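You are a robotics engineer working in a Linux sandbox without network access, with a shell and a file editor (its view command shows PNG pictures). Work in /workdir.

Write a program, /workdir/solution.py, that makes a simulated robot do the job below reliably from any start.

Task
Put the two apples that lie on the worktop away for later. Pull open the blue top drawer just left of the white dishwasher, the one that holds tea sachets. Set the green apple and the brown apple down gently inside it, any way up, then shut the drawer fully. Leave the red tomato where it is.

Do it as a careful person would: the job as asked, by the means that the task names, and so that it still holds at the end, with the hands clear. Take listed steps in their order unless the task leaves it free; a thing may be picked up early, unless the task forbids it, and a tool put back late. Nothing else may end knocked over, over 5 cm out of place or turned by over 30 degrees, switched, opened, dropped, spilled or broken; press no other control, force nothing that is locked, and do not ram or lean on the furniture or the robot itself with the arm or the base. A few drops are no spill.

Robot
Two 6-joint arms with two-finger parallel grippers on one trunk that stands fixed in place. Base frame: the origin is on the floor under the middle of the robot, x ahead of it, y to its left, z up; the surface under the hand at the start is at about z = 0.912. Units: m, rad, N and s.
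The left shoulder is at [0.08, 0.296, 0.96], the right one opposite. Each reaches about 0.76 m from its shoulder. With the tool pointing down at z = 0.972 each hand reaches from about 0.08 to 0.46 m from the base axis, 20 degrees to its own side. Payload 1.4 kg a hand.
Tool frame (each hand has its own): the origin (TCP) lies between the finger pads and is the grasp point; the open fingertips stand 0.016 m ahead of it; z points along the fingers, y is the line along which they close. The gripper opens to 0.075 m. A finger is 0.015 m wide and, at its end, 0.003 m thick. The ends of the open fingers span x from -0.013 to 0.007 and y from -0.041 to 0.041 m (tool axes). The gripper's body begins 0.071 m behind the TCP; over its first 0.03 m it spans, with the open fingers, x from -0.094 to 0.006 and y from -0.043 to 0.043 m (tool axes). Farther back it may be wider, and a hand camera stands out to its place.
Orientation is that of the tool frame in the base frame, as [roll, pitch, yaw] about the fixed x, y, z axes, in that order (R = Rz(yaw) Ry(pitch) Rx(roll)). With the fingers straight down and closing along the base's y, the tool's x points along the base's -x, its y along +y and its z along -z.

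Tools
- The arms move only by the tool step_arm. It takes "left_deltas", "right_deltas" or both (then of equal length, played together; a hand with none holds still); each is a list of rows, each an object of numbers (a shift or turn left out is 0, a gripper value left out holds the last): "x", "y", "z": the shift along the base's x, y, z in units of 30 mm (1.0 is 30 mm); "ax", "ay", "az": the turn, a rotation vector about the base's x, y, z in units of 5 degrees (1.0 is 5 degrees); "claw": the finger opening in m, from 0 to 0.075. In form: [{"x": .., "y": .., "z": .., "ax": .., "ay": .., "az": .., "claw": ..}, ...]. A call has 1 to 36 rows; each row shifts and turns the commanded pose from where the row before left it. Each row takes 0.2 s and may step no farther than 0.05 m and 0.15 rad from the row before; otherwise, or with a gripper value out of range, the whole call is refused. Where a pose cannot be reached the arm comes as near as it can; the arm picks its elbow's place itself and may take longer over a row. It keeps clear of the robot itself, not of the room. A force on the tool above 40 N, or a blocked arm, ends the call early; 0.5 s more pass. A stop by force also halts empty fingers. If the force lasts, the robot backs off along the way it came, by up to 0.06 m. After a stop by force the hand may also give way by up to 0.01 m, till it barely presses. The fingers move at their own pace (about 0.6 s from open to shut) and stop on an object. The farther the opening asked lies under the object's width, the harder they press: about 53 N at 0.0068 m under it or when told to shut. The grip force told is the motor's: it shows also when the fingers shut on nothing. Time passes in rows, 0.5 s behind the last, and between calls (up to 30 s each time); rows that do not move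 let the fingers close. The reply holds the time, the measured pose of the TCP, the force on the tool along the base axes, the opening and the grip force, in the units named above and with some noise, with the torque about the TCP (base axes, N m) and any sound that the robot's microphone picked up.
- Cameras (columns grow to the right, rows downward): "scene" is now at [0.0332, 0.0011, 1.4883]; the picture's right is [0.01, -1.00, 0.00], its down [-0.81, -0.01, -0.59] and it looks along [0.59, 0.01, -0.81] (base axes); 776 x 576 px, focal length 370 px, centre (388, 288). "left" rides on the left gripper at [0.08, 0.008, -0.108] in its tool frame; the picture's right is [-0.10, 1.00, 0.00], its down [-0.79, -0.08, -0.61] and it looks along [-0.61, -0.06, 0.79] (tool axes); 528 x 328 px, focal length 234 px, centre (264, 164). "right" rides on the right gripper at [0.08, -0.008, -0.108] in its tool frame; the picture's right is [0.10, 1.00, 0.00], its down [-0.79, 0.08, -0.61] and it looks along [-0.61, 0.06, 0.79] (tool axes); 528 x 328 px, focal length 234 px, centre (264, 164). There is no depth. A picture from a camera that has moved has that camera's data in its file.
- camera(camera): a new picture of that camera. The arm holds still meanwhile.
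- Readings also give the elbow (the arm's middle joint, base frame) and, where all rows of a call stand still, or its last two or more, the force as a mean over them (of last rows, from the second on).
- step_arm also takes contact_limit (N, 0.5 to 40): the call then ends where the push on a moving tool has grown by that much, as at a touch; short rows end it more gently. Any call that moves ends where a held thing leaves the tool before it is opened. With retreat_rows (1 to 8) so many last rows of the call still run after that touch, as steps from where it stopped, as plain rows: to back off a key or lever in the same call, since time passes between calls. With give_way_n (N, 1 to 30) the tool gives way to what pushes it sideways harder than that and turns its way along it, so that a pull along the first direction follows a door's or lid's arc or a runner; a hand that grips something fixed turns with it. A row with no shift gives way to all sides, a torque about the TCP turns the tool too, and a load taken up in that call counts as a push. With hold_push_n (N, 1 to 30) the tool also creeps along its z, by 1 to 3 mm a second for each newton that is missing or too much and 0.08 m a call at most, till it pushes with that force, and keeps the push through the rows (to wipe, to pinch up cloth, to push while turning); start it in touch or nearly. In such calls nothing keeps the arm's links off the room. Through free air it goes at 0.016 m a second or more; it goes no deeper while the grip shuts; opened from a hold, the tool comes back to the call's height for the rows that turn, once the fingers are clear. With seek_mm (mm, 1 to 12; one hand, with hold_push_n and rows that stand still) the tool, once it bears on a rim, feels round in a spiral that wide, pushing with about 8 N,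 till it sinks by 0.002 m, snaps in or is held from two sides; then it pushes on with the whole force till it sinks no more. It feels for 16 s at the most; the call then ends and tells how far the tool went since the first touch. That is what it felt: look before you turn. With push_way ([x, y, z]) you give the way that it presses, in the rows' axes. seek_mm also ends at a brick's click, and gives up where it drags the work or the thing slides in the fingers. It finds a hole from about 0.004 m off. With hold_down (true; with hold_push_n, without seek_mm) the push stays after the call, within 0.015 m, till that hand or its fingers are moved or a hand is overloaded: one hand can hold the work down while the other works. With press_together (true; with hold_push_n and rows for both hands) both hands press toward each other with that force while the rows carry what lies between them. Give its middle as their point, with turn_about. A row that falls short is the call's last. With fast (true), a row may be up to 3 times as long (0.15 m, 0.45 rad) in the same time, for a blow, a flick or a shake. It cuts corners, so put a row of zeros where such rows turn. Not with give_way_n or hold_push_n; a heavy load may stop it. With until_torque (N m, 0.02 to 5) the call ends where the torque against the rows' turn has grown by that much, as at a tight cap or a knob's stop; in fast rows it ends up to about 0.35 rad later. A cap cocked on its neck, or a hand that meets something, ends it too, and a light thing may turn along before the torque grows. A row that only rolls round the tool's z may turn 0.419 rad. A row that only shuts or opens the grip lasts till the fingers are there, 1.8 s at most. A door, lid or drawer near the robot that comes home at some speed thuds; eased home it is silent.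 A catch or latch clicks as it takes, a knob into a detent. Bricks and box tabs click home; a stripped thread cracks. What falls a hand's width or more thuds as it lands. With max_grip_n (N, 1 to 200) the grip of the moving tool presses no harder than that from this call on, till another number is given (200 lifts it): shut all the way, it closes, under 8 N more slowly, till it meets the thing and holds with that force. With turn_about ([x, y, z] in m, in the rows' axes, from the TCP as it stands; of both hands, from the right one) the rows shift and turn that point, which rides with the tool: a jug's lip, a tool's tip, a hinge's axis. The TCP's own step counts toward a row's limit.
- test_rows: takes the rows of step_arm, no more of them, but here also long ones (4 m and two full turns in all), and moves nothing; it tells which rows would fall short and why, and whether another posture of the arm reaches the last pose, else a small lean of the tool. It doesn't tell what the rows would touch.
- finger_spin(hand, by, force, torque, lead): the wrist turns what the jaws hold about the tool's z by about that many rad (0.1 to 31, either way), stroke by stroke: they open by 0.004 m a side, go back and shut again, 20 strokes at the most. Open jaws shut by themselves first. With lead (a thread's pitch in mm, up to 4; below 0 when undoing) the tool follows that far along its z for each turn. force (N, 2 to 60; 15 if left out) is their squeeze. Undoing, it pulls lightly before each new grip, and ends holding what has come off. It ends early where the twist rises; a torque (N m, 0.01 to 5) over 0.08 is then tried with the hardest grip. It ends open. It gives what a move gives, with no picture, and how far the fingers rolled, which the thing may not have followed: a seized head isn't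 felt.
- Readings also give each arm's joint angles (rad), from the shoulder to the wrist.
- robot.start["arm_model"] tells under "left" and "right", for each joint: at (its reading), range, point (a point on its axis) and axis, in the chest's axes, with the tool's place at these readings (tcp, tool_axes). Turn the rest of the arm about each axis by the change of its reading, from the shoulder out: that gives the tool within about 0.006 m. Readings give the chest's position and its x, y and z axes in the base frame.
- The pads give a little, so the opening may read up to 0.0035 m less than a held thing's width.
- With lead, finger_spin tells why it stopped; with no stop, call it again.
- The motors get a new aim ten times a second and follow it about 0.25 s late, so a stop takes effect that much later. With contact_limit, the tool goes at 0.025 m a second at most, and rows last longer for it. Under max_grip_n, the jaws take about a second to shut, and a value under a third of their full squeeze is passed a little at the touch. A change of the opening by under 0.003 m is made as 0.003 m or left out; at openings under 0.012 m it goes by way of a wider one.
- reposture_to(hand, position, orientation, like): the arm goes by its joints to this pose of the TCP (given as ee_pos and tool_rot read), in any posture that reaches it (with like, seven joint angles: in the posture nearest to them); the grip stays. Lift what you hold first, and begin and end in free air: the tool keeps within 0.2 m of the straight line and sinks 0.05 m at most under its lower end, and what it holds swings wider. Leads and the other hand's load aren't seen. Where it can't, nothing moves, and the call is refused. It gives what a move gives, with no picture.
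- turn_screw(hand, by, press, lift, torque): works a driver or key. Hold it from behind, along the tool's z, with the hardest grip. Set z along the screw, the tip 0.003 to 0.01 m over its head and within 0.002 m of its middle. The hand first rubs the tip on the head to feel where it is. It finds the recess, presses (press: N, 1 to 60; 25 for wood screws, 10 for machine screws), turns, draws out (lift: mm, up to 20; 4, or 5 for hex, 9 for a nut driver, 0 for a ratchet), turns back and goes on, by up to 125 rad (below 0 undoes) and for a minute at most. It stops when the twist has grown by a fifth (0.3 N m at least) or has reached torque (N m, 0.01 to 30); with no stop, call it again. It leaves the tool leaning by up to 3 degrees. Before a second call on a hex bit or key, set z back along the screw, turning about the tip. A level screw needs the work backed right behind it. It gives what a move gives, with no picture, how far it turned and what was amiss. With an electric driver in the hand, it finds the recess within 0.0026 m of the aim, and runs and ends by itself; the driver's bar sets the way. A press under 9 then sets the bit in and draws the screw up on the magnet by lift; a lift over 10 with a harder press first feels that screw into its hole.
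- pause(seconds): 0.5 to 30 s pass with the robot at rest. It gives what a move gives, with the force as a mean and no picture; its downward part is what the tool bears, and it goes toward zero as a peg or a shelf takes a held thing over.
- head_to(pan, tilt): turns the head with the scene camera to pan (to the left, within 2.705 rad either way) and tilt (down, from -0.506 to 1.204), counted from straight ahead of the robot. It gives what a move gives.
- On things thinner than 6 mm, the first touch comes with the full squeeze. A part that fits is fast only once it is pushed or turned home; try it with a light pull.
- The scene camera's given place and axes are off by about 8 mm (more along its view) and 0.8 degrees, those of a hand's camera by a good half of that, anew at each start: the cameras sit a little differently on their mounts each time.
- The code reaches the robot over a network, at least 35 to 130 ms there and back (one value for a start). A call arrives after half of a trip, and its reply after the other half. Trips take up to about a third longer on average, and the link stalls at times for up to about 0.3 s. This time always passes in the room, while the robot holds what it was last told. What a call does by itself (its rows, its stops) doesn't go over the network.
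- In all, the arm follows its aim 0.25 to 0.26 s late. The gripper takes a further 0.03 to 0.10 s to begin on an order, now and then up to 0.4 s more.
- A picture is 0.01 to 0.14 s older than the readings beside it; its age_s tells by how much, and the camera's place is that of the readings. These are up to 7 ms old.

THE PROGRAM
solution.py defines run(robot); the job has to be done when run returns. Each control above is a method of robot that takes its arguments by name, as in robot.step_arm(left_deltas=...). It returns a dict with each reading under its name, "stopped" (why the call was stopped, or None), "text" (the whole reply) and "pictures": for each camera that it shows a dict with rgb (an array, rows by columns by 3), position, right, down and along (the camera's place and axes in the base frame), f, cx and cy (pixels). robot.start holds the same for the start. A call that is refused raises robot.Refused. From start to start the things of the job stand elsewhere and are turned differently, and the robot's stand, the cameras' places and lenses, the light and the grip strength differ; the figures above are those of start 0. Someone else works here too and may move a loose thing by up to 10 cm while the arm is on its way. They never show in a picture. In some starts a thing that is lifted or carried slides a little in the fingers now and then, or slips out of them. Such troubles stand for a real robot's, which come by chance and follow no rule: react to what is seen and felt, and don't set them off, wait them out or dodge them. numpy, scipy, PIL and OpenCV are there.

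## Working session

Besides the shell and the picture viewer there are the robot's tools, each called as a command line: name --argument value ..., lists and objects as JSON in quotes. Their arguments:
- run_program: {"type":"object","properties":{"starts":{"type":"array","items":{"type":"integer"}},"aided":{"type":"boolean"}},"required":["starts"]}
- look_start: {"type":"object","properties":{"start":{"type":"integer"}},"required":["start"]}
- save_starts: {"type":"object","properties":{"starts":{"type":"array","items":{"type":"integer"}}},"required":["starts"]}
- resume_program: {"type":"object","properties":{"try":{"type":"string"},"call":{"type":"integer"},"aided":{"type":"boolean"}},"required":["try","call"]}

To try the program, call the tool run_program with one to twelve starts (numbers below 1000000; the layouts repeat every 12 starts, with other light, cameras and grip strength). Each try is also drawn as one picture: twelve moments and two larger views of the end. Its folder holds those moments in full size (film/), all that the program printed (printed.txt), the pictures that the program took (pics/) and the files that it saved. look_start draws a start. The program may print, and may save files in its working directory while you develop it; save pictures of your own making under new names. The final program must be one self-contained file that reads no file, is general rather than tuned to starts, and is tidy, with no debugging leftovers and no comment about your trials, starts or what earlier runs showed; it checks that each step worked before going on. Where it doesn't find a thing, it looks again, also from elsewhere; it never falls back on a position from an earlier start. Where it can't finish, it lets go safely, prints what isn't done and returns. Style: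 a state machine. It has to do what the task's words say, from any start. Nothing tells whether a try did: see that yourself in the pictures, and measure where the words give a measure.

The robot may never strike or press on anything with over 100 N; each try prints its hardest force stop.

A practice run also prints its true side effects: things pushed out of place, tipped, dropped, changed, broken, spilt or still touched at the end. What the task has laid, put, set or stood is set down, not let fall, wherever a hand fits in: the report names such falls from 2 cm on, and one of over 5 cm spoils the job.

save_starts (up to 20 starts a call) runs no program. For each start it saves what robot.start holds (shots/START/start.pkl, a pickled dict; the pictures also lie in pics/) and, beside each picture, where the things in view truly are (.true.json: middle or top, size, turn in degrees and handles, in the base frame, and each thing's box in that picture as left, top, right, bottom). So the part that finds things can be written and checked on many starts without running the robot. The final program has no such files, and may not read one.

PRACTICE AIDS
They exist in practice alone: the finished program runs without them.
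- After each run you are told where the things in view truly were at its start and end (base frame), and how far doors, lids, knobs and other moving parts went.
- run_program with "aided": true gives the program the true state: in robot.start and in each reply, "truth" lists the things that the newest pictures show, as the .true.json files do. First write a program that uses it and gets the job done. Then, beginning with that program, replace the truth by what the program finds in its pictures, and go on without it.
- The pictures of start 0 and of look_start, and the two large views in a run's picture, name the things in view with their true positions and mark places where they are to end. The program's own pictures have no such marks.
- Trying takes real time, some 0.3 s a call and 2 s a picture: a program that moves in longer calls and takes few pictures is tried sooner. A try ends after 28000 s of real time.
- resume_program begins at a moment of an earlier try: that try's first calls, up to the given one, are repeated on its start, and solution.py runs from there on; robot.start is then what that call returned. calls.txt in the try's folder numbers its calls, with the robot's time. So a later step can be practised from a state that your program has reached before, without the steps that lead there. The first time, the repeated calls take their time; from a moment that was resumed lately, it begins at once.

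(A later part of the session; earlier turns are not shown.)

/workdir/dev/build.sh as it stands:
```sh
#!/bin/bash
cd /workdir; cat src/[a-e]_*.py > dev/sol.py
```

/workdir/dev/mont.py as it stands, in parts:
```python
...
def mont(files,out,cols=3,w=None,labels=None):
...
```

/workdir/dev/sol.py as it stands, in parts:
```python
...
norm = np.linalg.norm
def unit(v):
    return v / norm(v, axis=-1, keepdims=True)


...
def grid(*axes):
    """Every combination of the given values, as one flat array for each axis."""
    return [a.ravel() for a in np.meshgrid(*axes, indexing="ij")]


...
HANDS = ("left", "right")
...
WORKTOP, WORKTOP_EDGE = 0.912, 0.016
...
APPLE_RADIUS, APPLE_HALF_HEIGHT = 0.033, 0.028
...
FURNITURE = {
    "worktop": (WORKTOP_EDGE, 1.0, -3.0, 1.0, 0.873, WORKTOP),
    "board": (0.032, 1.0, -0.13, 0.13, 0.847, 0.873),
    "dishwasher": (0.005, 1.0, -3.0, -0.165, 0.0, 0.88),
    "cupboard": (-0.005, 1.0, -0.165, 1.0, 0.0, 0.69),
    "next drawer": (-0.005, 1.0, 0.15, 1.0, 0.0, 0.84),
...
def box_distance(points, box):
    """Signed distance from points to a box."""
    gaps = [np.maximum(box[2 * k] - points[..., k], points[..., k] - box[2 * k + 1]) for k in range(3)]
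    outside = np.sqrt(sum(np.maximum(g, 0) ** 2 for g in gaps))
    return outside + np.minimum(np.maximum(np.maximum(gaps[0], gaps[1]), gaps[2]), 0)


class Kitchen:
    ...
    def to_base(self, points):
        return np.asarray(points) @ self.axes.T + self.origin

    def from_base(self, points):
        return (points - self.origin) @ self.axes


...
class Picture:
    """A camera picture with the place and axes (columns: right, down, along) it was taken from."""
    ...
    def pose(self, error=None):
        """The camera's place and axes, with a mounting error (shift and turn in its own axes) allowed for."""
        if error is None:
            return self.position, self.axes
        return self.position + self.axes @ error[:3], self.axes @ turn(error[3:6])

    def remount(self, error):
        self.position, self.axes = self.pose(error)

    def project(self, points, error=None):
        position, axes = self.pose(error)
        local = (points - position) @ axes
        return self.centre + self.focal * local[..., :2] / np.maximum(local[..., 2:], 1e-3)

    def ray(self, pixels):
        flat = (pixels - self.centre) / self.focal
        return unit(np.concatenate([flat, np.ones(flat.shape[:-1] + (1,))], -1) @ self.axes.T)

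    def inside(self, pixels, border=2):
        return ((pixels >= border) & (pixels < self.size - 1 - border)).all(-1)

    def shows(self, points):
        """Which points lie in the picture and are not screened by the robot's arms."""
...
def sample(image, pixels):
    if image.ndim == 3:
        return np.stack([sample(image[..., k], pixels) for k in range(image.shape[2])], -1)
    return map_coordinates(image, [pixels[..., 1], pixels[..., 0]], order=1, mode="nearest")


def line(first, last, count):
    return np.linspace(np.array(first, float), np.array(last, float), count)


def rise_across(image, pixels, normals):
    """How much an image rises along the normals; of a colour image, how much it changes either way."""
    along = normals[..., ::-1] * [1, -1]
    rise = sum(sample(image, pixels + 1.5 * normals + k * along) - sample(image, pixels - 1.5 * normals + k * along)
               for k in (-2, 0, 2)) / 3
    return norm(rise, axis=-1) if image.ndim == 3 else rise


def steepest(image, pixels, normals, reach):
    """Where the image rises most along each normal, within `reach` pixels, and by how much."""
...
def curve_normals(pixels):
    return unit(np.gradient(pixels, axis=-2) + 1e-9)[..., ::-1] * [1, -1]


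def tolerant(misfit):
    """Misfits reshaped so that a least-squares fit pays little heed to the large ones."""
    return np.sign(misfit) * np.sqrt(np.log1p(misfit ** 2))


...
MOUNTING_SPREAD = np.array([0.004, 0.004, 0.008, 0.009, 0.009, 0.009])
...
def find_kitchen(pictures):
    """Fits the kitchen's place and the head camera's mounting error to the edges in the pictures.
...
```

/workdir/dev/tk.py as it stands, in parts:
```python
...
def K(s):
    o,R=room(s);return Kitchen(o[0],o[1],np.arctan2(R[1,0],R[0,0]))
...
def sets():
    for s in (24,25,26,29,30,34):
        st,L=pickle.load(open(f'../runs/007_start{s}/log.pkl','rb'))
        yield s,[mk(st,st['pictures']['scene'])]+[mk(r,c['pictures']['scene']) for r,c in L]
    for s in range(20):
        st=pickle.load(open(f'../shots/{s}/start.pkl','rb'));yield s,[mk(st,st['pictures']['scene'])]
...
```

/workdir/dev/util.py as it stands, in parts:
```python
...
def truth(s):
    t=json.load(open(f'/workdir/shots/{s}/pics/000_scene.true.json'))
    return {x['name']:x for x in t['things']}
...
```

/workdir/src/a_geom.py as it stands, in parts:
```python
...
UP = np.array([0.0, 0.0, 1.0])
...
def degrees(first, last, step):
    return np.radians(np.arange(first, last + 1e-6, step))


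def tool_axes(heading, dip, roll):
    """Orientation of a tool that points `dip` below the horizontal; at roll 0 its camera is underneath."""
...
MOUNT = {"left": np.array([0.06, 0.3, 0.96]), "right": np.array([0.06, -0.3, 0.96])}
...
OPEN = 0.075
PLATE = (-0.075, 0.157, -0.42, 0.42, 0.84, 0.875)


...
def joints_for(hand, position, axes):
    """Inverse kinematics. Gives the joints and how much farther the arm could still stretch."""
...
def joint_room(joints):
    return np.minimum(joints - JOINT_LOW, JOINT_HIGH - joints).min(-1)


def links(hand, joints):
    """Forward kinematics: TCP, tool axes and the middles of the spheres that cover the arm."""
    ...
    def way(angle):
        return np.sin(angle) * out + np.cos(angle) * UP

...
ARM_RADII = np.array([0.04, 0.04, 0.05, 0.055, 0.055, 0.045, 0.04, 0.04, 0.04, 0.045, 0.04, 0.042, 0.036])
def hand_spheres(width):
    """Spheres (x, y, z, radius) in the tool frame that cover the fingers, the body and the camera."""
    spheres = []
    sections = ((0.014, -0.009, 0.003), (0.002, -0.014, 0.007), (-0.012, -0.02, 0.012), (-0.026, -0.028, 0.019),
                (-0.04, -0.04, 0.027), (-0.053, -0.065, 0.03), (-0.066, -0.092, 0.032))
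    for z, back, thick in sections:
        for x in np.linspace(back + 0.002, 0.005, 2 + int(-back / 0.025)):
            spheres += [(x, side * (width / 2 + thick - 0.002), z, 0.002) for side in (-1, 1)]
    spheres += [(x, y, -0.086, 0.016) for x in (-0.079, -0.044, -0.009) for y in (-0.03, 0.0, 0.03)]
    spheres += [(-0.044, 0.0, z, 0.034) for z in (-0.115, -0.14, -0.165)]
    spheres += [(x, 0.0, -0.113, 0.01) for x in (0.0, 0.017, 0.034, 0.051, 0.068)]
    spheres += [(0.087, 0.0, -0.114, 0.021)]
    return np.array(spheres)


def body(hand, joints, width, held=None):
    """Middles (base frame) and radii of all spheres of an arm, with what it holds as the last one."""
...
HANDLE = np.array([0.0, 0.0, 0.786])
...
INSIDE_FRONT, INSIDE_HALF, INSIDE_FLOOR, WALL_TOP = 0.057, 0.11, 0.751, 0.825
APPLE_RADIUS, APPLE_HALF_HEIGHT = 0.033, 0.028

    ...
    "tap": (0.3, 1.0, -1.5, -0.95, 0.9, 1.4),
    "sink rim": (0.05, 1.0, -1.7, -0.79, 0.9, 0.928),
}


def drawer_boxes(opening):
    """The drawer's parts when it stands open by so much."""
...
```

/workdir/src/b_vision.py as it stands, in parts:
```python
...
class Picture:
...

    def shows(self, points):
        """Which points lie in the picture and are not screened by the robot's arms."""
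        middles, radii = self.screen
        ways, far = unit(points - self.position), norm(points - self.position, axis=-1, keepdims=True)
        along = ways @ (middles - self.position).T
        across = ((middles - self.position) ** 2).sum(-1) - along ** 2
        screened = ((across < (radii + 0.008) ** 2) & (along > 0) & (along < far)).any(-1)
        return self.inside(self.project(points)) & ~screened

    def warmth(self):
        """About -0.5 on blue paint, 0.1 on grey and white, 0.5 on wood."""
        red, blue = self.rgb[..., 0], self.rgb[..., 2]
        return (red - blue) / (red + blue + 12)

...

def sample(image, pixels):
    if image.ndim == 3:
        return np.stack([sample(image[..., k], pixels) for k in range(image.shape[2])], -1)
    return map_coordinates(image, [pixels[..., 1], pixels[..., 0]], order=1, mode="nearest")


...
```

View /workdir/dev/m1.png

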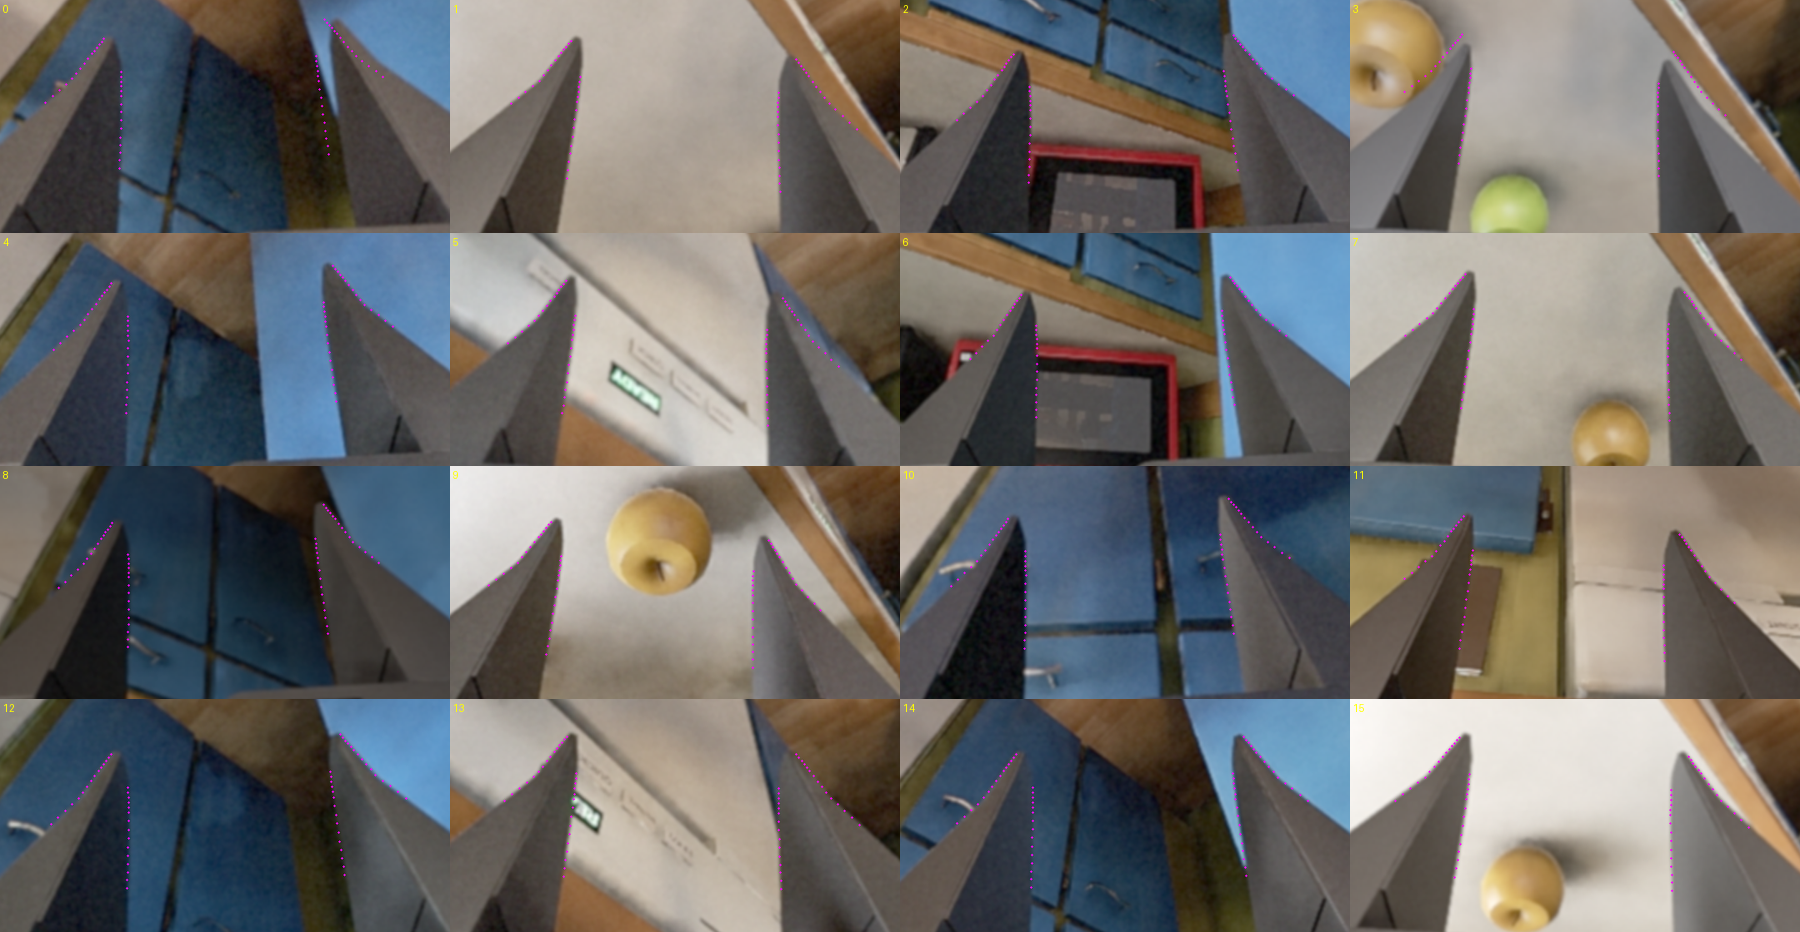

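```bash
cd /workdir; cat > src/c_things.py <<'E'


# ------------------------------------------------------------------- a hand camera's mounting error

# The two outline curves of a finger as its hand's camera sees them (tool frame, y counted from the pad).
FINGER_OUTLINE = (
    ((-0.0092, 0.0, 0.012), (-0.0156, 0.0, 0.005), (-0.0249, 0.0, -0.008), (-0.0325, 0.0, -0.02)),
    ((0.006, 0.0023, 0.012), (0.006, 0.0042, 0.002), (0.006, 0.0068, -0.012), (0.006, 0.0125, -0.026)),
)


def finger_curves(width):
    """The four outline curves of a hand's fingers in its tool frame."""
    curves = np.array([np.vstack([line(a, b, 6)[:-1] for a, b in zip(corners, corners[1:])])
                       for corners in FINGER_OUTLINE]) + [0, width / 2, 0]
    return np.vstack([curves, curves * [1, -1, 1]])


def hand_mounting(picture, tcp, axes, width):
    """Fits a hand camera's mounting error to the outline of the fingers; also gives the share that fits."""
    curves = tcp + finger_curves(width) @ axes.T
    image = picture.colours()
    across = np.arange(-0.009, 0.0091, 0.001)
    shifts = np.stack(grid(across, across, np.arange(-0.012, 0.0121, 0.003)), -1)
    pixels = picture.project(curves - (shifts @ picture.axes.T)[:, None, None])
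    rise = rise_across(image, pixels, curve_normals(pixels))
    error = np.concatenate([shifts[np.tanh(rise / 0.3).mean((1, 2)).argmax()], np.zeros(3)])
    for reach in (3, 2):
        pixels = picture.project(curves, error)
        normals = curve_normals(pixels).reshape(-1, 2)
        found, rise = steepest(image, pixels.reshape(-1, 2), normals, reach)
        good = rise > 0.1

        def misfit(values):
            return ((picture.project(curves.reshape(-1, 3), values) - found) * normals).sum(-1)[good]

        error = least_squares(lambda v: np.concatenate([tolerant(misfit(v) * 4 / reach), 2.5 * v / MOUNTING_SPREAD]),
                              error, x_scale=0.01, max_nfev=25).x
    return error, (abs(misfit(error)) < 0.8).sum() / len(good)


# ------------------------------------------------------------------------------------- finding fruit

APPLES = ("green apple", "brown apple")
TOMATO = "tomato"
# For each fruit: the range of its log(red / green) against the worktop's, its radius and its middle's height.
FRUIT = {
    "green apple": (-0.45, 0.03, APPLE_RADIUS, APPLE_HALF_HEIGHT),
    "brown apple": (0.08, 0.6, APPLE_RADIUS, APPLE_HALF_HEIGHT),
    TOMATO: (0.7, 4.0, 0.025, 0.021),
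}
BARE_WORKTOP = (0.036, 0.59, -0.79, 0.25)


def balanced(picture, kitchen):
    """The picture's colours divided by the colour of the bare worktop."""
    d, l = grid(np.arange(0.06, 0.5, 0.015), np.arange(-0.75, -0.05, 0.015))
    points = kitchen.to_base(np.stack([d, l, WORKTOP + 0 * d], -1))
    points = points[picture.shows(points)]
    if len(points) < 30:
        return (picture.rgb + 6) / (picture.rgb.mean() + 6)
    seen = sample(picture.rgb, picture.project(points)) + 6
    hue = np.median(seen / seen.mean(-1, keepdims=True), 0)
    return (picture.rgb + 6) / (hue * np.median(seen.mean(-1)))


def fruit_likeness(colours, name):
    """1 where a pixel has the fruit's colour, 0 where it has not."""
    red, green, blue = np.moveaxis(np.log(colours), -1, 0)
    low, high = FRUIT[name][:2]
    hue = np.clip(np.minimum(red - green - low, high - red + green) / 0.08 + 0.5, 0, 1)
    return hue * np.clip(((red + green) / 2 - blue - 0.2) / 0.2, 0, 1)


def circles(picture, middles, radius, count):
    """Pixels on the outlines of balls with these middles."""
    ways = middles - picture.position
    far = norm(ways, axis=-1, keepdims=True)
    first = unit(np.cross(picture.axes[:, 1], ways))
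    second = np.cross(unit(ways), first)
    angles = np.arange(count)[:, None] * 2 * np.pi / count
    rim = np.cos(angles) * first[..., None, :] + np.sin(angles) * second[..., None, :]
    return picture.project(middles[..., None, :] + rim * (radius / np.sqrt(1 - (radius / far) ** 2))[..., None])


def best_disc(picture, likeness, middles, radius):
    """Which of the middles best has the colour inside its outline and not round it, and how well (up to 1)."""
    def share(size, count):
        pixels = circles(picture, middles, size * radius, count)
        return (sample(likeness, pixels) * picture.inside(pixels, 0)).mean(-1)

    score = (share(0.4, 6) + 2 * share(0.8, 12)) / 3 - share(1.25, 16)
    return middles[score.argmax()], score.max()


def fit_outline(picture, colours, middle, height_spread):
    """Fits an apple to the outline near `middle`; also gives the share of the outline that fits."""
    yellow = np.sqrt(colours[..., :2].mean(-1)) - np.sqrt(colours[..., 2])
    start, off = middle, np.zeros(0)
    for part in (0.3, 0.15, 0.08):
        pixels = circles(picture, middle, APPLE_RADIUS, 60)
        size = norm(pixels - pixels.mean(0), axis=-1).mean()
        found, rise = steepest(yellow, pixels, unit(pixels.mean(0) - pixels), max(part * size, 2))
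        rays = picture.ray(found[(rise > 0.04) & picture.inside(found)])

        def misfit(place):
            return norm(np.cross(place - picture.position, rays), axis=-1) - APPLE_RADIUS

        middle = least_squares(lambda v: np.concatenate([tolerant(misfit(v) / (0.01 * part)), (v - start) / [
            0.03, 0.03, height_spread]]), middle, x_scale=0.01, max_nfev=25).x
        off = misfit(middle)
    return middle, (abs(off) < max(0.0012, APPLE_RADIUS / size)).sum() / 60


def fruit_on_worktop(picture, kitchen):
    """The middles (base frame) of the fruit that the head camera sees on the worktop."""
    colours = balanced(picture, kitchen)
    rays = picture.ray(np.stack(np.meshgrid(*map(np.arange, picture.size)), -1))
    far = (WORKTOP - picture.position[2]) / np.minimum(rays[..., 2:], -1e-3)
    ground = kitchen.from_base(picture.position + far * rays)
    bare = box_distance(ground, BARE_WORKTOP + (0.0, 2.0)) < 0
    d, l = grid(np.arange(0.02, 0.52, 0.006), np.arange(-0.8, 0.1, 0.006))
    found = {}
    for name, (_, _, radius, height) in FRUIT.items():
        middles = np.stack([d, l, WORKTOP + height + 0 * d], -1)
        free = np.min([box_distance(middles, FURNITURE[part]) for part in ("microwave", "toaster")], 0) > 0.025
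        middle, score = best_disc(picture, fruit_likeness(colours, name) * bare, kitchen.to_base(middles[free]), radius)
        if score > 0.5:
            found[name] = middle if name == TOMATO else fit_outline(picture, colours, middle, 0.0003)[0]
    return found


def apple_near(picture, kitchen, name, expected, reach):
    """The middle of the apple that a hand's camera sees within `reach` of where it is expected, or None."""
    colours = balanced(picture, kitchen)
    across = np.linspace(-reach, reach, 61)
    middles = expected + np.stack(grid(across, across, [-0.012, 0.0, 0.012]), -1)
    middles = middles[picture.inside(picture.project(middles)) & (norm(middles - picture.position, axis=-1) > 0.08)]
    if not len(middles):
        return None
    middle, score = best_disc(picture, fruit_likeness(colours, name), middles, APPLE_RADIUS)
    if score < 0.35:
        return None
    middle, share = fit_outline(picture, colours, middle, 0.012)
    return middle if share > 0.4 else None
E
dev/build.sh; cd dev; cat > t4.py <<'E'
from tk import *
import sol
N={'green apple':'greening apple','brown apple':'russet apple','tomato':'plum tomato'}
E=[];ims=[]
for s in range(20):
  st=pickle.load(open(f'../shots/{s}/start.pkl','rb'))
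  for h in HANDS:
    p=Picture(st['pictures'][h]);e,sh=hand_mounting(p,*pose(st,h),st[h+'_width']);E.append(np.r_[e,sh])
    if h=='right':
      p.remount(e)
      for n in APPLES:
        if N[n] not in truth(s%12): continue
        c=np.array(truth(s%12)[N[n]]['centre'])
        m=apple_near(p,K(s),n,c,0.06)
        if m is not None:
          im=(255*(p.rgb/255)**0.6).astype('u1');im=cv2.resize(im,None,fx=3,fy=3,interpolation=cv2.INTER_CUBIC)
          for u in circles(p,m,APPLE_RADIUS,40): cv2.circle(im,tuple((u*3+1).round().astype(int)),1,(255,0,255),-1)
          u=(p.project(m)*3).astype(int);ims.append(np.pad(im,((150,150),(150,150),(0,0)))[u[1]:u[1]+300,u[0]:u[0]+300]);print(s,n,m-c)
E=np.array(E);print(E.mean(0),E.std(0),np.sort(E[:,6])[:8]);mont(ims,'m1.png',6)
for s,P in sets():
    k,err,sh=find_kitchen(P)
    for p in P[:2]:
      p.remount(err);t=time.time();F=fruit_on_worktop(p,k);T=truth(s%12)
      print(s,[(n[:3],((F[n]-T[N[n]]['centre'])*1000).round().tolist() if N[n] in T else F[n].round(2).tolist()) for n in F],round(time.time()-t,1))
E
python3 t4.py
```

```text
1 green apple [ 0.0026 -0.0193  0.003 ]
1 brown apple [ 0.001  -0.0219  0.0062]
3 brown apple [ 0.0083 -0.0037  0.0006]
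4 brown apple [ 0.0028  0.0011 -0.003 ]
7 brown apple [ 0.0113  0.0049 -0.004 ]
8 green apple [-0.0007 -0.0006  0.0019]
8 brown apple [ 0.0037 -0.0065 -0.0001]
9 brown apple [ 0.0037  0.0082 -0.0069]
11 brown apple [0.007  0.0132 0.0005]
13 green apple [ 0.0031 -0.0189  0.0032]
13 brown apple [ 0.0003 -0.0213  0.0073]
15 brown apple [ 0.0108 -0.0064 -0.0011]
16 brown apple [ 0.0023 -0.0003 -0.0024]
19 brown apple [ 0.0087  0.0028 -0.006 ]
[-0.0001  0.0001  0.0014 -0.0002  0.0002  0.0002  0.9283] [0.0022 0.0022 0.0058 0.002  0.0024 0.0037 0.0737] [0.7667 0.7667 0.7667 0.7833 0.8    0.8167 0.8333 0.85  ]
24 [('gre', [2.0, -1.0, -0.0]), ('bro', [4.0, -3.0, -0.0]), ('tom', [-4.0, 5.0, 1.0])] 0.3
24 [('gre', [1.0, -2.0, -0.0]), ('bro', [3.0, -3.0, -0.0]), ('tom', [1.0, 1.0, 1.0])] 0.3
25 [('gre', [3.0, -3.0, -0.0]), ('bro', [3.0, -7.0, -0.0])] 0.3
25 [('gre', [3.0, -3.0, -0.0]), ('bro', [3.0, -6.0, -0.0])] 0.3
26 [('gre', [3.0, -3.0, -0.0]), ('bro', [3.0, -4.0, -0.0]), ('tom', [-0.0, -0.0, 1.0])] 0.3
26 [('gre', [2.0, -3.0, -0.0]), ('bro', [2.0, -5.0, -0.0]), ('tom', [-4.0, 4.0, 1.0])] 0.3
29 [('gre', [5.0, -3.0, -0.0]), ('bro', [5.0, -1.0, -0.0]), ('tom', [0.69, -0.07, 0.93])] 0.4
29 [('gre', [5.0, -1.0, -0.0]), ('bro', [5.0, 0.0, -0.0]), ('tom', [0.69, -0.07, 0.93])] 0.4
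30 [('gre', [2.0, -4.0, 0.0])] 0.3
30 [('gre', [2.0, -4.0, 0.0])] 0.3
34 [('gre', [4.0, -2.0, -0.0]), ('bro', [4.0, -1.0, -0.0]), ('tom', [0.7, 0.1, 0.93])] 0.3
34 [('gre', [4.0, -0.0, -0.0]), ('bro', [2.0, 1.0, -0.0]), ('tom', [0.69, 0.11, 0.93])] 0.3
0 [('gre', [3.0, -8.0, -0.0]), ('bro', [3.0, -10.0, -0.0]), ('tom', [2.0, -6.0, 1.0])] 0.3
1 [('gre', [1.0, -4.0, -0.0]), ('bro', [2.0, -6.0, -0.0])] 0.3
2 [('gre', [2.0, 1.0, -0.0]), ('bro', [2.0, -1.0, -0.0]), ('tom', [-5.0, 1.0, 1.0])] 0.3
3 [('gre', [1.0, -5.0, -0.0]), ('bro', [1.0, -7.0, -0.0]), ('tom', [-3.0, -4.0, 1.0])] 0.3
4 [('gre', [3.0, -9.0, -0.0]), ('bro', [0.0, -9.0, -0.0]), ('tom', [5.0, -0.0, 1.0])] 0.3
5 [('gre', [5.0, 1.0, -0.0]), ('bro', [5.0, 1.0, -0.0]), ('tom', [0.69, -0.07, 0.93])] 0.4
6 [] 0.2
7 [('gre', [4.0, -2.0, -0.0]), ('bro', [1.0, 0.0, -0.0]), ('tom', [-0.0, 2.0, 1.0])] 0.3
8 [('gre', [3.0, 4.0, -0.0]), ('bro', [1.0, 2.0, -0.0])] 0.3
9 [('gre', [5.0, -6.0, -0.0]), ('bro', [3.0, -4.0, -0.0]), ('tom', [0.0, 5.0, 1.0])] 0.3
10 [('gre', [3.0, -1.0, -0.0]), ('bro', [3.0, 1.0, -0.0]), ('tom', [0.69, 0.11, 0.93])] 0.4
11 [('gre', [3.0, 0.0, 0.0]), ('bro', [4.0, -2.0, -0.0]), ('tom', [1.0, 3.0, 1.0])] 0.3
12 [('gre', [2.0, -13.0, -0.0]), ('bro', [3.0, -15.0, -0.0]), ('tom', [-4.0, -7.0, 1.0])] 0.3
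13 [('gre', [1.0, -4.0, -0.0]), ('bro', [2.0, -8.0, 0.0])] 0.3
14 [('gre', [3.0, 8.0, -0.0]), ('bro', [3.0, 6.0, -0.0]), ('tom', [-0.0, 12.0, 1.0])] 0.3
15 [('gre', [3.0, 8.0, -0.0]), ('bro', [3.0, 6.0, -0.0]), ('tom', [3.0, 13.0, 1.0])] 0.3
16 [('gre', [8.0, -3.0, -0.0]), ('bro', [7.0, -6.0, -0.0])] 0.3
17 [('gre', [4.0, 1.0, -0.0]), ('bro', [5.0, 0.0, -0.0]), ('tom', [0.69, -0.06, 0.93])] 0.4
18 [] 0.3
19 [('gre', [4.0, 0.0, -0.0]), ('bro', [1.0, 3.0, -0.0]), ('tom', [-4.0, 9.0, 1.0])] 0.4
```

View /workdir/dev/m1.png

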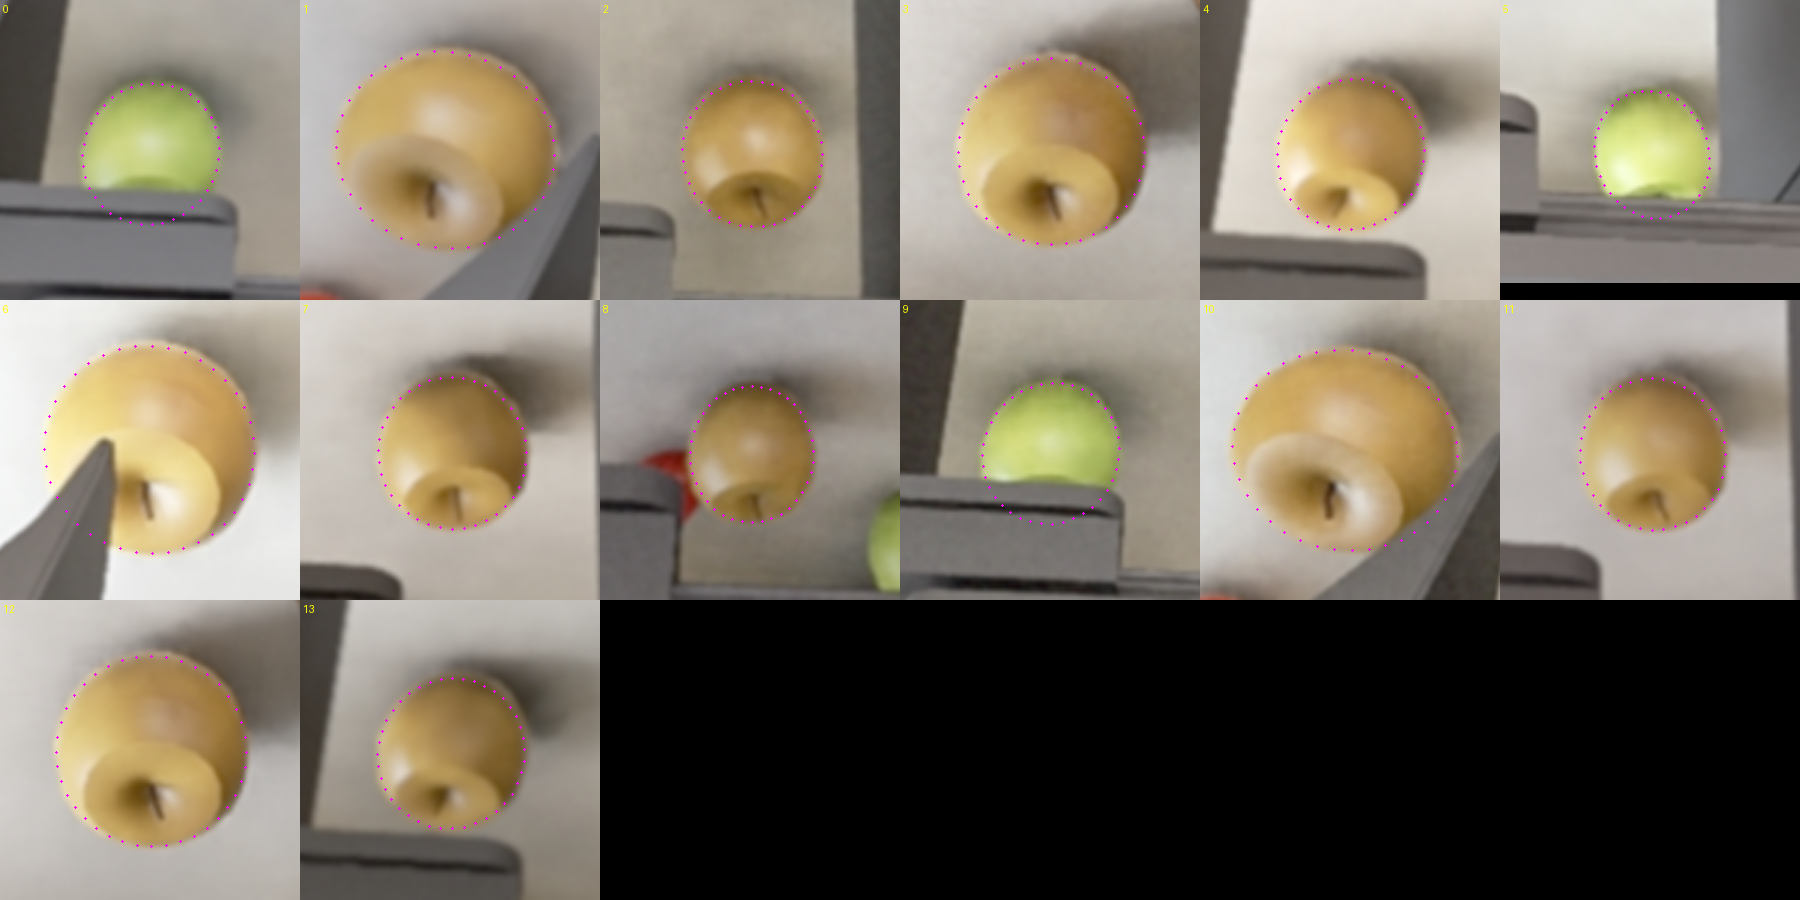

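```bash
cd /workdir; sed -i 's/APPLE_RADIUS, APPLE_HALF_HEIGHT = 0.033, 0.028/APPLE_RADIUS, APPLE_MIDDLE = 0.033, 0.032/; s/APPLE_HALF_HEIGHT/APPLE_MIDDLE/g' src/*.py
python3 - <<'E'
s=open('/workdir/src/a_geom.py').read()
s=s.replace('''PLATE = (-0.075, 0.157, -0.42, 0.42, 0.84, 0.875)
''','''# The plate that carries the arms, the mast and the head: boxes in the base frame.
TRUNK = ((-0.076, 0.16, -0.423, 0.423, 0.84, 0.873), (-0.06, 0.02, -0.04, 0.04, 0.0, 1.5),
         (-0.08, 0.08, -0.09, 0.09, 1.42, 1.6))
''')
s=s.replace('''    "sink rim": (0.05, 1.0, -1.7, -0.79, 0.9, 0.928),
''','''    "sink rim": (0.05, 1.0, -1.7, -0.79, 0.9, 0.928),
    "table": (-1.5, -0.3, -3.0, -1.15, 0.0, 0.95),
''')
s=s.replace('''    sections = ((0.014, -0.009, 0.003), (0.002, -0.014, 0.007), (-0.012, -0.02, 0.012), (-0.026, -0.028, 0.019),
                (-0.04, -0.04, 0.027), (-0.053, -0.065, 0.03), (-0.066, -0.092, 0.032))''','''    sections = ((0.014, -0.009, 0.003), (0.002, -0.018, 0.005), (-0.012, -0.027, 0.008), (-0.026, -0.037, 0.014),
                (-0.04, -0.048, 0.022), (-0.053, -0.065, 0.027), (-0.066, -0.092, 0.03))''')
open('/workdir/src/a_geom.py','w').write(s)
E
cat > src/d_plan.py <<'E'


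# ------------------------------------------------------------------------------------------ planning

HELD = np.array([-0.005, 0.0, -0.002])  # where an apple's middle is held, in the tool frame
HELD_BALL = np.append(HELD, APPLE_RADIUS)
BAR_OPEN = 0.028  # the fingers' opening round the handle
AMPLE = 0.06  # clearances are not told apart beyond this
PICK_STAND_OFF, HANDLE_STAND_OFF, HANDLE_BACK_OFF = 0.09, 0.06, 0.035
FULL_PULL = 0.3


class Space:
    """What one arm has to keep clear of: furniture, the drawer, the robot itself, and balls (x, y, z, radius)."""

    def __init__(self, hand, kitchen, opening, balls):
        self.hand, self.kitchen = hand, kitchen
        self.boxes = {**FURNITURE, **({} if opening is None else drawer_boxes(opening))}
        self.balls = np.array(balls, np.float32).reshape(-1, 4)

    def clearance(self, joints, width, held=None, resting=False):
        """The arm's least distance from anything. If `resting`, the fingertips may come near what lies under them."""
        middles, radii = body(self.hand, joints, width, held)
        middles, radii = middles.astype(np.float32), radii.astype(np.float32)
        tips = np.concatenate([0 * ARM_RADII, hand_spheres(width)[:, 2] > -0.03, [] if held is None else [1]])
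        least = np.full(middles.shape[:-1], AMPLE, np.float32)
        for points, boxes in ((self.kitchen.from_base(middles).astype(np.float32), self.boxes),
                              (middles, dict(enumerate(TRUNK)))):
            low, high = points.reshape(-1, 3).min(0) - 2 * AMPLE, points.reshape(-1, 3).max(0) + 2 * AMPLE
            for name, box in boxes.items():
                if (low < box[1::2]).all() and (high > box[::2]).all():
                    leave = 0.04 * tips if resting and name in ("worktop", "floor") else 0
                    least = np.minimum(least, box_distance(points, box) - radii + leave)
        for ball in self.balls:
            if (low < ball[:3]).all() and (high > ball[:3]).all():
                least = np.minimum(least, norm(middles - ball[:3], axis=-1) - radii - ball[3])
        for root, radius in ((MOUNT[self.hand] - 0.04 * UP, 0.05), (middles[..., :1, :], 0.04),
                             (middles[..., 1:2, :], 0.04)):
            own = norm(middles[..., 9:, :] - root, axis=-1) - radii[9:] - radius
            least[..., 9:] = np.minimum(least[..., 9:], own)
        return least.min(-1)

    def merit(self, tcp, axes, backs, width, **options):
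        """For each pose, the least clearance there and at each of `backs` from it, less a little for cramped joints.

        It is minus infinity where the arm does not reach."""
        solved = [joints_for(self.hand, tcp + back, axes) for back in backs]
        room = np.min([joint_room(joints) for joints, _ in solved], 0)
        slack = np.min([slack for _, slack in solved], 0)
        reached = (room > 0.07) & (slack > 0.006)
        merit = np.full(reached.shape, -np.inf)
        if reached.any():
            merit[reached] = np.min([self.clearance(joints[reached], width, **options) for joints, _ in solved], 0)
        return np.minimum(merit, 0.04) - 0.03 * np.maximum(0.25 - room, 0) - 0.2 * np.maximum(0.025 - slack, 0)


def route(space, start, goal, width, held=None):
    """A smooth path in the joints that keeps clear, or None. A held apple is kept low."""
    random = np.random.default_rng(0)
    count = int(np.clip(abs(goal - start).max() / 0.05, 16, 50))
    along = np.linspace(0, 1, count)[:, None]
    waves = np.sin(np.pi * along * [1, 2, 3])
    ends = space.clearance(np.array([start, goal]), width, held)
    needed = np.minimum(0.012, np.minimum(ends[0] + 0.1 * along[:, 0], ends[1] + 0.1 * along[::-1, 0]) - 0.004)
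    wanted = 0.05 if held is None else 0.03
    for boldness in (0.15, 0.4, 0.8):
        mean, spread = np.zeros((3, 6)), boldness * np.array([[1.0], [0.5], [0.25]]) * np.ones(6)
        for _ in range(8):
            bends = mean + spread * random.standard_normal((70, 3, 6))
            bends[0] = mean
            paths = start + along * (goal - start) + waves @ bends
            clear = space.clearance(paths, width, held)
            tcp = links(space.hand, paths)[0]
            room = np.minimum(joint_room(paths), paths[..., 2] - 0.45)
            cramped = np.maximum(min(0.1, room[0, 0], room[0, -1]) - room, 0).max(1)
            short = np.maximum(needed - clear, 0).max(1)
            cost = (norm(np.diff(paths, axis=1), axis=-1).sum(1) * 0.2 + norm(np.diff(tcp, axis=1), axis=-1).sum(1)
                    + 2000 * (np.maximum(wanted - clear, 0) ** 2).mean(1) + 100 * short + 20 * cramped)
            if held is not None:
                cost += 10 * np.maximum(tcp[..., 2] - WORKTOP - 0.065, 0).mean(1)
            order = cost.argsort()
            best = order[0]
            if best == 0 and clear[0].min() >= min(wanted, ends.min()) and cramped[0] == 0:
                break
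            mean, spread = bends[best], 0.5 * spread + 0.4 * bends[order[:8]].std(0)
        if short[best] == 0 and cramped[best] < 0.03:
            return paths[best]
    return None


def rest_joints(space, joints, eye, watched):
    """A posture near `joints`, well clear of everything, that hides the watched points least from the eye."""
    swivel, shoulder, elbow, pitch = grid(np.arange(-1.8, 1.81, 0.2), [-0.9, -0.6, -0.3, 0.0],
                                          [1.4, 1.8, 2.2], [2.2, 2.6, 3.0])
    postures = np.stack([swivel, shoulder, elbow, pitch - shoulder - elbow, 0 * swivel, 0 * swivel], -1)
    postures = np.vstack([joints, postures[joint_room(postures) > 0.15]])
    middles, radii = body(space.hand, postures, OPEN)
    hidden = np.array([screened(eye, watched, each, radii + 0.02).mean() for each in middles])
    cost = 10 * hidden + 60 * (AMPLE - space.clearance(postures, OPEN)) + 0.1 * norm(postures - joints, axis=-1)
    return postures[cost.argmin()]


def handle_grips(kitchen, tilt, slant, side):
    """Tool axes for a grip on the bar: tilted down about the bar, slanted along it, camera to one side."""
    ahead = np.cos(tilt)[:, None] * kitchen.inward - np.sin(tilt)[:, None] * UP
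    closing = (np.sin(tilt)[:, None] * kitchen.inward + np.cos(tilt)[:, None] * UP) * side[:, None]
    fingers = np.cos(slant)[:, None] * ahead + np.sin(slant)[:, None] * kitchen.leftward
    return np.stack([np.cross(closing, fingers), closing, fingers], -1)


class Pull:
    """How far one hand can pull the drawer, and how its wrist turns on the way."""

    def __init__(self, space):
        tilt, slant, side, shift = grid(degrees(15, 70, 5), degrees(-35, 40, 5), [1, -1], [-0.012, 0.0])
        axes = handle_grips(space.kitchen, tilt, slant, side)
        openings = np.arange(0, FULL_PULL + 0.001, 0.02)
        change = np.hypot(tilt - tilt[:, None], slant - slant[:, None])
        same = (side == side[:, None]) & (shift == shift[:, None])
        turning = np.where(same & (change < 0.13), 0.05 * change, np.inf)
        awkward = 0.002 * (tilt ** 2 + 2 * slant ** 2)
        total, sources, ends = None, [], []
        for opening in openings:
            tcp = space.kitchen.to_base(HANDLE + np.stack([0 * shift - opening, shift, 0 * shift], -1))
            merit = space.merit(tcp, axes, [0], 0.01)
            cost = np.where(merit > 0.012, 10 * (0.04 - merit) ** 2, np.inf) + awkward / len(openings)
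            back = HANDLE_STAND_OFF if total is None else HANDLE_BACK_OFF
            free = space.merit(tcp, axes, [0, -back * axes[..., 2]], BAR_OPEN)
            free = np.where(free > 0.008, 0.04 - free, np.inf)
            if total is None:
                total = cost + free + 5 * awkward
            else:
                sources.append((total + turning).argmin(1))
                total = (total + turning).min(1) + cost
            ends.append(total + free - 2 * opening)
        last, grip = np.unravel_index(np.argmin(ends), np.shape(ends))
        grips = [grip]
        for source in sources[:last][::-1]:
            grips.insert(0, source[grips[0]])
        self.hand, self.kitchen, self.shift, self.length = space.hand, space.kitchen, shift[grip], openings[last]
        self.openings, self.tilts, self.slants, self.side = openings[:last + 1], tilt[grips], slant[grips], side[grip]

    def pose(self, opening):
        """The TCP and the tool axes of the hand on the handle."""
        tilt, slant = (np.interp([opening], self.openings, angles) for angles in (self.tilts, self.slants))
        axes = handle_grips(self.kitchen, tilt, slant, np.array([self.side]))[0]
        return self.kitchen.to_base(HANDLE + [-opening, self.shift, 0]), axes


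def apple_grips(hand, middle):
    """Tool axes worth trying for a grip on an apple there: the fingers close nearly level."""
    bearing = np.arctan2(*(middle - MOUNT[hand])[1::-1])
    heading, dip, roll = grid(degrees(-45, 45, 15), degrees(20, 85, 5), degrees(-105, 105, 15))
    axes = tool_axes(bearing + heading, dip, roll)
    return axes[abs(axes[:, 2, 1]) < 0.22]


def lifting_way(axes):
    """The way a hand leaves a place and comes to it with an apple: up, and a little back."""
    return unit(UP - 0.3 * axes[..., 2] * [1, 1, 0])


def hover_length(middle):
    """How far back along the lifting way an apple from there is at its carrying height."""
    return max(0.035, WORKTOP + APPLE_MIDDLE - middle[2])


def pick_merits(space, middle):
    axes = apple_grips(space.hand, middle)
    backs = [0, -0.5 * PICK_STAND_OFF * axes[..., 2], -PICK_STAND_OFF * axes[..., 2], 0.035 * lifting_way(axes)]
    return axes, space.merit(middle - axes @ HELD, axes, backs, OPEN, resting=True)


def put_merits(space, middle):
    axes = apple_grips(space.hand, middle)
    backs = [part * hover_length(middle) * lifting_way(axes) for part in (0, 0.3, 1)]
    return axes, space.merit(middle - axes @ HELD, axes, backs, OPEN, held=HELD_BALL, resting=True)


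def tilt_between(first, second):
    """By how much an apple taken with each of the first tool axes is tilted at each of the second."""
    return np.arccos(np.clip(first[:, 2] @ second[:, 2].T, -1, 1))


def drawer_spot(space, opening, last):
    """The best place for an apple in the drawer and its merit; unless it is the last, room is left for another."""
    d, l = grid(np.arange(INSIDE_FRONT - opening + 0.05, -0.02, 0.02), np.arange(-0.06, 0.061, 0.02))
    spots = space.kitchen.to_base(np.stack([d, l, INSIDE_FLOOR + APPLE_MIDDLE + 0 * d], -1))
    if not len(spots):
        return None, -np.inf
    merits = np.array([put_merits(space, spot)[1].max() for spot in spots])
    if last:
        return spots[merits.argmax()], merits.max()
    apart = norm(spots - spots[:, None], axis=-1)
    pairs = np.minimum(np.minimum(merits, merits[:, None]), apart - 2 * APPLE_RADIUS - 0.015)
    first, second = np.unravel_index((pairs + 0.1 * (merits + merits[:, None])).argmax(), pairs.shape)
    farther = max(first, second, key=lambda k: norm(spots[k] - MOUNT[space.hand]))
    return spots[farther], pairs[first, second]


def relay_spot(giver, taker):
    """The best place on the worktop for one hand to leave an apple for the other, and its merit."""
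    d, l = grid([0.06, 0.08, 0.11, 0.15], np.arange(-0.6, -0.05, 0.03))
    spots = giver.kitchen.to_base(np.stack([d, l, WORKTOP + APPLE_MIDDLE + 0 * d], -1))
    merits = np.array([min(put_merits(giver, spot)[1].max(), pick_merits(taker, spot)[1].max()) for spot in spots])
    best = (merits + 0.1 * np.minimum(d, 0.11)).argmax()
    return spots[best], merits[best]
E
python3 - <<'E'
s=open('/workdir/src/b_vision.py').read()
a=s.index('    def shows(');b=s.index('    def warmth(')
s=s[:a]+'''    def shows(self, points):
        """Which points lie in the picture and are not hidden by the robot's arms."""
        middles, radii = self.screen
        return self.inside(self.project(points)) & ~screened(self.position, points, middles, radii + 0.008)

'''+s[b:]
s=s.replace('''def sample(image''','''def screened(eye, points, middles, radii):
    """Which points the spheres hide from the eye."""
    ways, far = unit(points - eye), norm(points - eye, axis=-1, keepdims=True)
    along = ways @ (middles - eye).T
    across = ((middles - eye) ** 2).sum(-1) - along ** 2
    return ((across < radii ** 2) & (along > 0) & (along < far)).any(-1)


def sample(image''')
open('/workdir/src/b_vision.py','w').write(s)
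E
dev/build.sh; cd dev; cat > t5.py <<'E'
from tk import *
for s in (1,0,6,2,5):
    k=K(s);t=time.time();P={h:Pull(Space(h,k,None,[])) for h in HANDS};p=P['left']
    print(s,'pull',p.length,P['right'].length,np.degrees(p.tilts).round(),np.degrees(p.slants).round(),p.side,p.shift,round(time.time()-t,1))
    sp=Space('left',k,None,[]);print('  clear',np.array([sp.clearance(joints_for('left',*p.pose(o))[0],0.01) for o in p.openings]).round(3))
    for h in HANDS:
        t=time.time();sp=Space(h,k,p.length,[]);spot,m=drawer_spot(sp,p.length,False)
        if m<-1: print('  ',h,'none');continue
        a,ms=put_merits(sp,spot);sp2=Space(h,k,p.length,[np.append(spot,0.033)]);s2,m2=drawer_spot(sp2,p.length,True);a2,ms2=put_merits(sp2,s2)
        print('  ',h,k.from_base(spot).round(2),round(m,3),round(ms.max(),3),'dip',np.degrees(-np.arcsin(a[ms.argmax(),2,2])).round(),k.from_base(s2).round(2),round(m2,3),np.degrees(-np.arcsin(a2[ms2.argmax(),2,2])).round(),round(time.time()-t,1))
    t=time.time();spot,m=relay_spot(Space('right',k,p.length,[]),Space('left',k,p.length,[]));a,ms=pick_merits(Space('left',k,p.length,[]),spot);print('   relay',k.from_base(spot),m,np.degrees(-np.arcsin(a[ms.argmax(),2,2])).round(),round(time.time()-t,1))
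for s in range(12):
    k=K(s);T=truth(s);o=[]
    for n in ('greening apple','russet apple'):
        if n in T:
            for h in HANDS:
                a,ms=pick_merits(Space(h,k,0.22,[np.append(T[m]['centre'],0.033) for m in ('greening apple','russet apple','plum tomato') if m in T and m!=n]),np.array(T[n]['centre'])+0.004*UP);o.append((h[0],round(float(ms.max()),3)))
    print(s,o)
E
python3 t5.py
```

```text
1 pull 0.3 0.3 [40. 40. 40. 40. 40. 40. 40. 40. 40. 40. 45. 50. 55. 55. 55. 55.] [25. 25. 25. 25. 25. 25. 25. 25. 25. 25. 30. 35. 40. 40. 40. 40.] 1 -0.012 1.1
  clear [0.027 0.044 0.057 0.06  0.06  0.06  0.06  0.06  0.06  0.057 0.05  0.048 0.052 0.043 0.04  0.039]
   left [-0.03  0.    0.78] 0.027 0.027 dip 45.0 [-0.13 -0.04  0.78] 0.033 75.0 4.0
   right [-0.07 -0.04  0.78] 0.016 0.024 dip 60.0 [-0.17 -0.04  0.78] 0.013 55.0 1.9
   relay [ 0.08  -0.39   0.944] 0.031000010669231415 20.0 2.8
0 pull 0.3 0.12 [40. 40. 40. 40. 40. 40. 40. 40. 40. 40. 40. 45. 50. 50. 50. 50.] [30. 30. 30. 30. 30. 30. 30. 30. 30. 30. 30. 35. 40. 40. 40. 40.] 1 -0.012 1.0
  clear [0.026 0.037 0.051 0.06  0.06  0.06  0.06  0.06  0.06  0.06  0.043 0.042 0.047 0.04  0.04  0.04 ]
   left [-0.03  0.02  0.78] 0.027 0.027 dip 45.0 [-0.13 -0.04  0.78] 0.031 70.0 3.7
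   right [-0.07 -0.04  0.78] 0.011 0.011 dip 50.0 [-0.17 -0.04  0.78] 0.011 50.0 1.3
   relay [ 0.08  -0.45   0.944] 0.031000010669231415 20.0 2.5
6 pull 0.3 0.18 [35. 35. 35. 35. 35. 35. 35. 35. 35. 35. 35. 40. 40. 40. 40. 40.] [30. 30. 30. 30. 30. 30. 30. 30. 30. 30. 35. 40. 40. 40. 40. 40.] 1 -0.012 0.9
  clear [0.027 0.039 0.053 0.06  0.06  0.06  0.06  0.06  0.06  0.054 0.045 0.048 0.041 0.04  0.04  0.04 ]
   left [-0.05  0.04  0.78] 0.021 0.021 dip 45.0 [-0.13 -0.04  0.78] 0.025 65.0 2.7
   right [-0.07 -0.04  0.78] 0.009 0.011 dip 50.0 [-0.17 -0.04  0.78] 0.009 50.0 1.4
   relay [ 0.06  -0.33   0.944] 0.031000010669231415 20.0 2.5
2 pull 0.3 0.12 [25. 25. 25. 25. 25. 25. 25. 25. 25. 25. 30. 35. 35. 35. 35. 35.] [30. 30. 30. 30. 30. 30. 30. 30. 30. 30. 35. 40. 40. 40. 40. 40.] 1 -0.012 0.8
  clear [0.026 0.045 0.057 0.06  0.06  0.06  0.06  0.06  0.06  0.043 0.04  0.044 0.04  0.04  0.04  0.04 ]
   left [-0.13  0.06  0.78] 0.015 0.015 dip 45.0 [-0.13 -0.04  0.78] 0.017 55.0 2.1
   right [-0.05 -0.06  0.78] -0.004 -0.004 dip 40.0 [-0.15 -0.06  0.78] -0.001 40.0 0.7
   relay [ 0.06  -0.36   0.944] 0.031000010669231415 20.0 1.9
5 pull 0.24 0.0 [50. 50. 50. 50. 55. 60. 65. 70. 70. 70. 70. 70. 70.] [-15. -15. -15. -15. -15. -15. -15. -20. -20. -20. -20. -20. -15.] -1 0.0 0.6
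  clear [0.023 0.041 0.056 0.06  0.057 0.05  0.044 0.046 0.035 0.03  0.03  0.026 0.018]
   left [-0.11  0.04  0.78] 0.019 0.02 dip 80.0 [-0.07 -0.04  0.78] 0.023 85.0 4.6
   right none
   relay [ 0.11  -0.6    0.944] 0.031000010669231415 45.0 3.5
0 [('l', 0.004), ('r', 0.039), ('l', -inf), ('r', 0.04)]
1 [('l', -inf), ('r', 0.04), ('l', -inf), ('r', 0.04)]
2 [('l', -inf), ('r', 0.04), ('l', -inf), ('r', 0.04)]
3 [('l', 0.037), ('r', 0.04), ('l', -inf), ('r', 0.04)]
4 [('l', 0.033), ('r', 0.04), ('l', -inf), ('r', 0.04)]
5 [('l', 0.04), ('r', 0.04), ('l', 0.013), ('r', 0.04)]
6 [('l', -inf), ('r', 0.04)]
7 [('l', -inf), ('r', 0.04), ('l', -inf), ('r', 0.04)]
8 [('l', -inf), ('r', 0.04), ('l', -inf), ('r', 0.04)]
9 [('l', -inf), ('r', 0.04), ('l', -inf), ('r', 0.04)]
10 [('l', 0.04), ('r', 0.018), ('l', 0.034), ('r', 0.024)]
11 [('l', -inf), ('r', 0.027), ('l', -inf), ('r', 0.038)]
```

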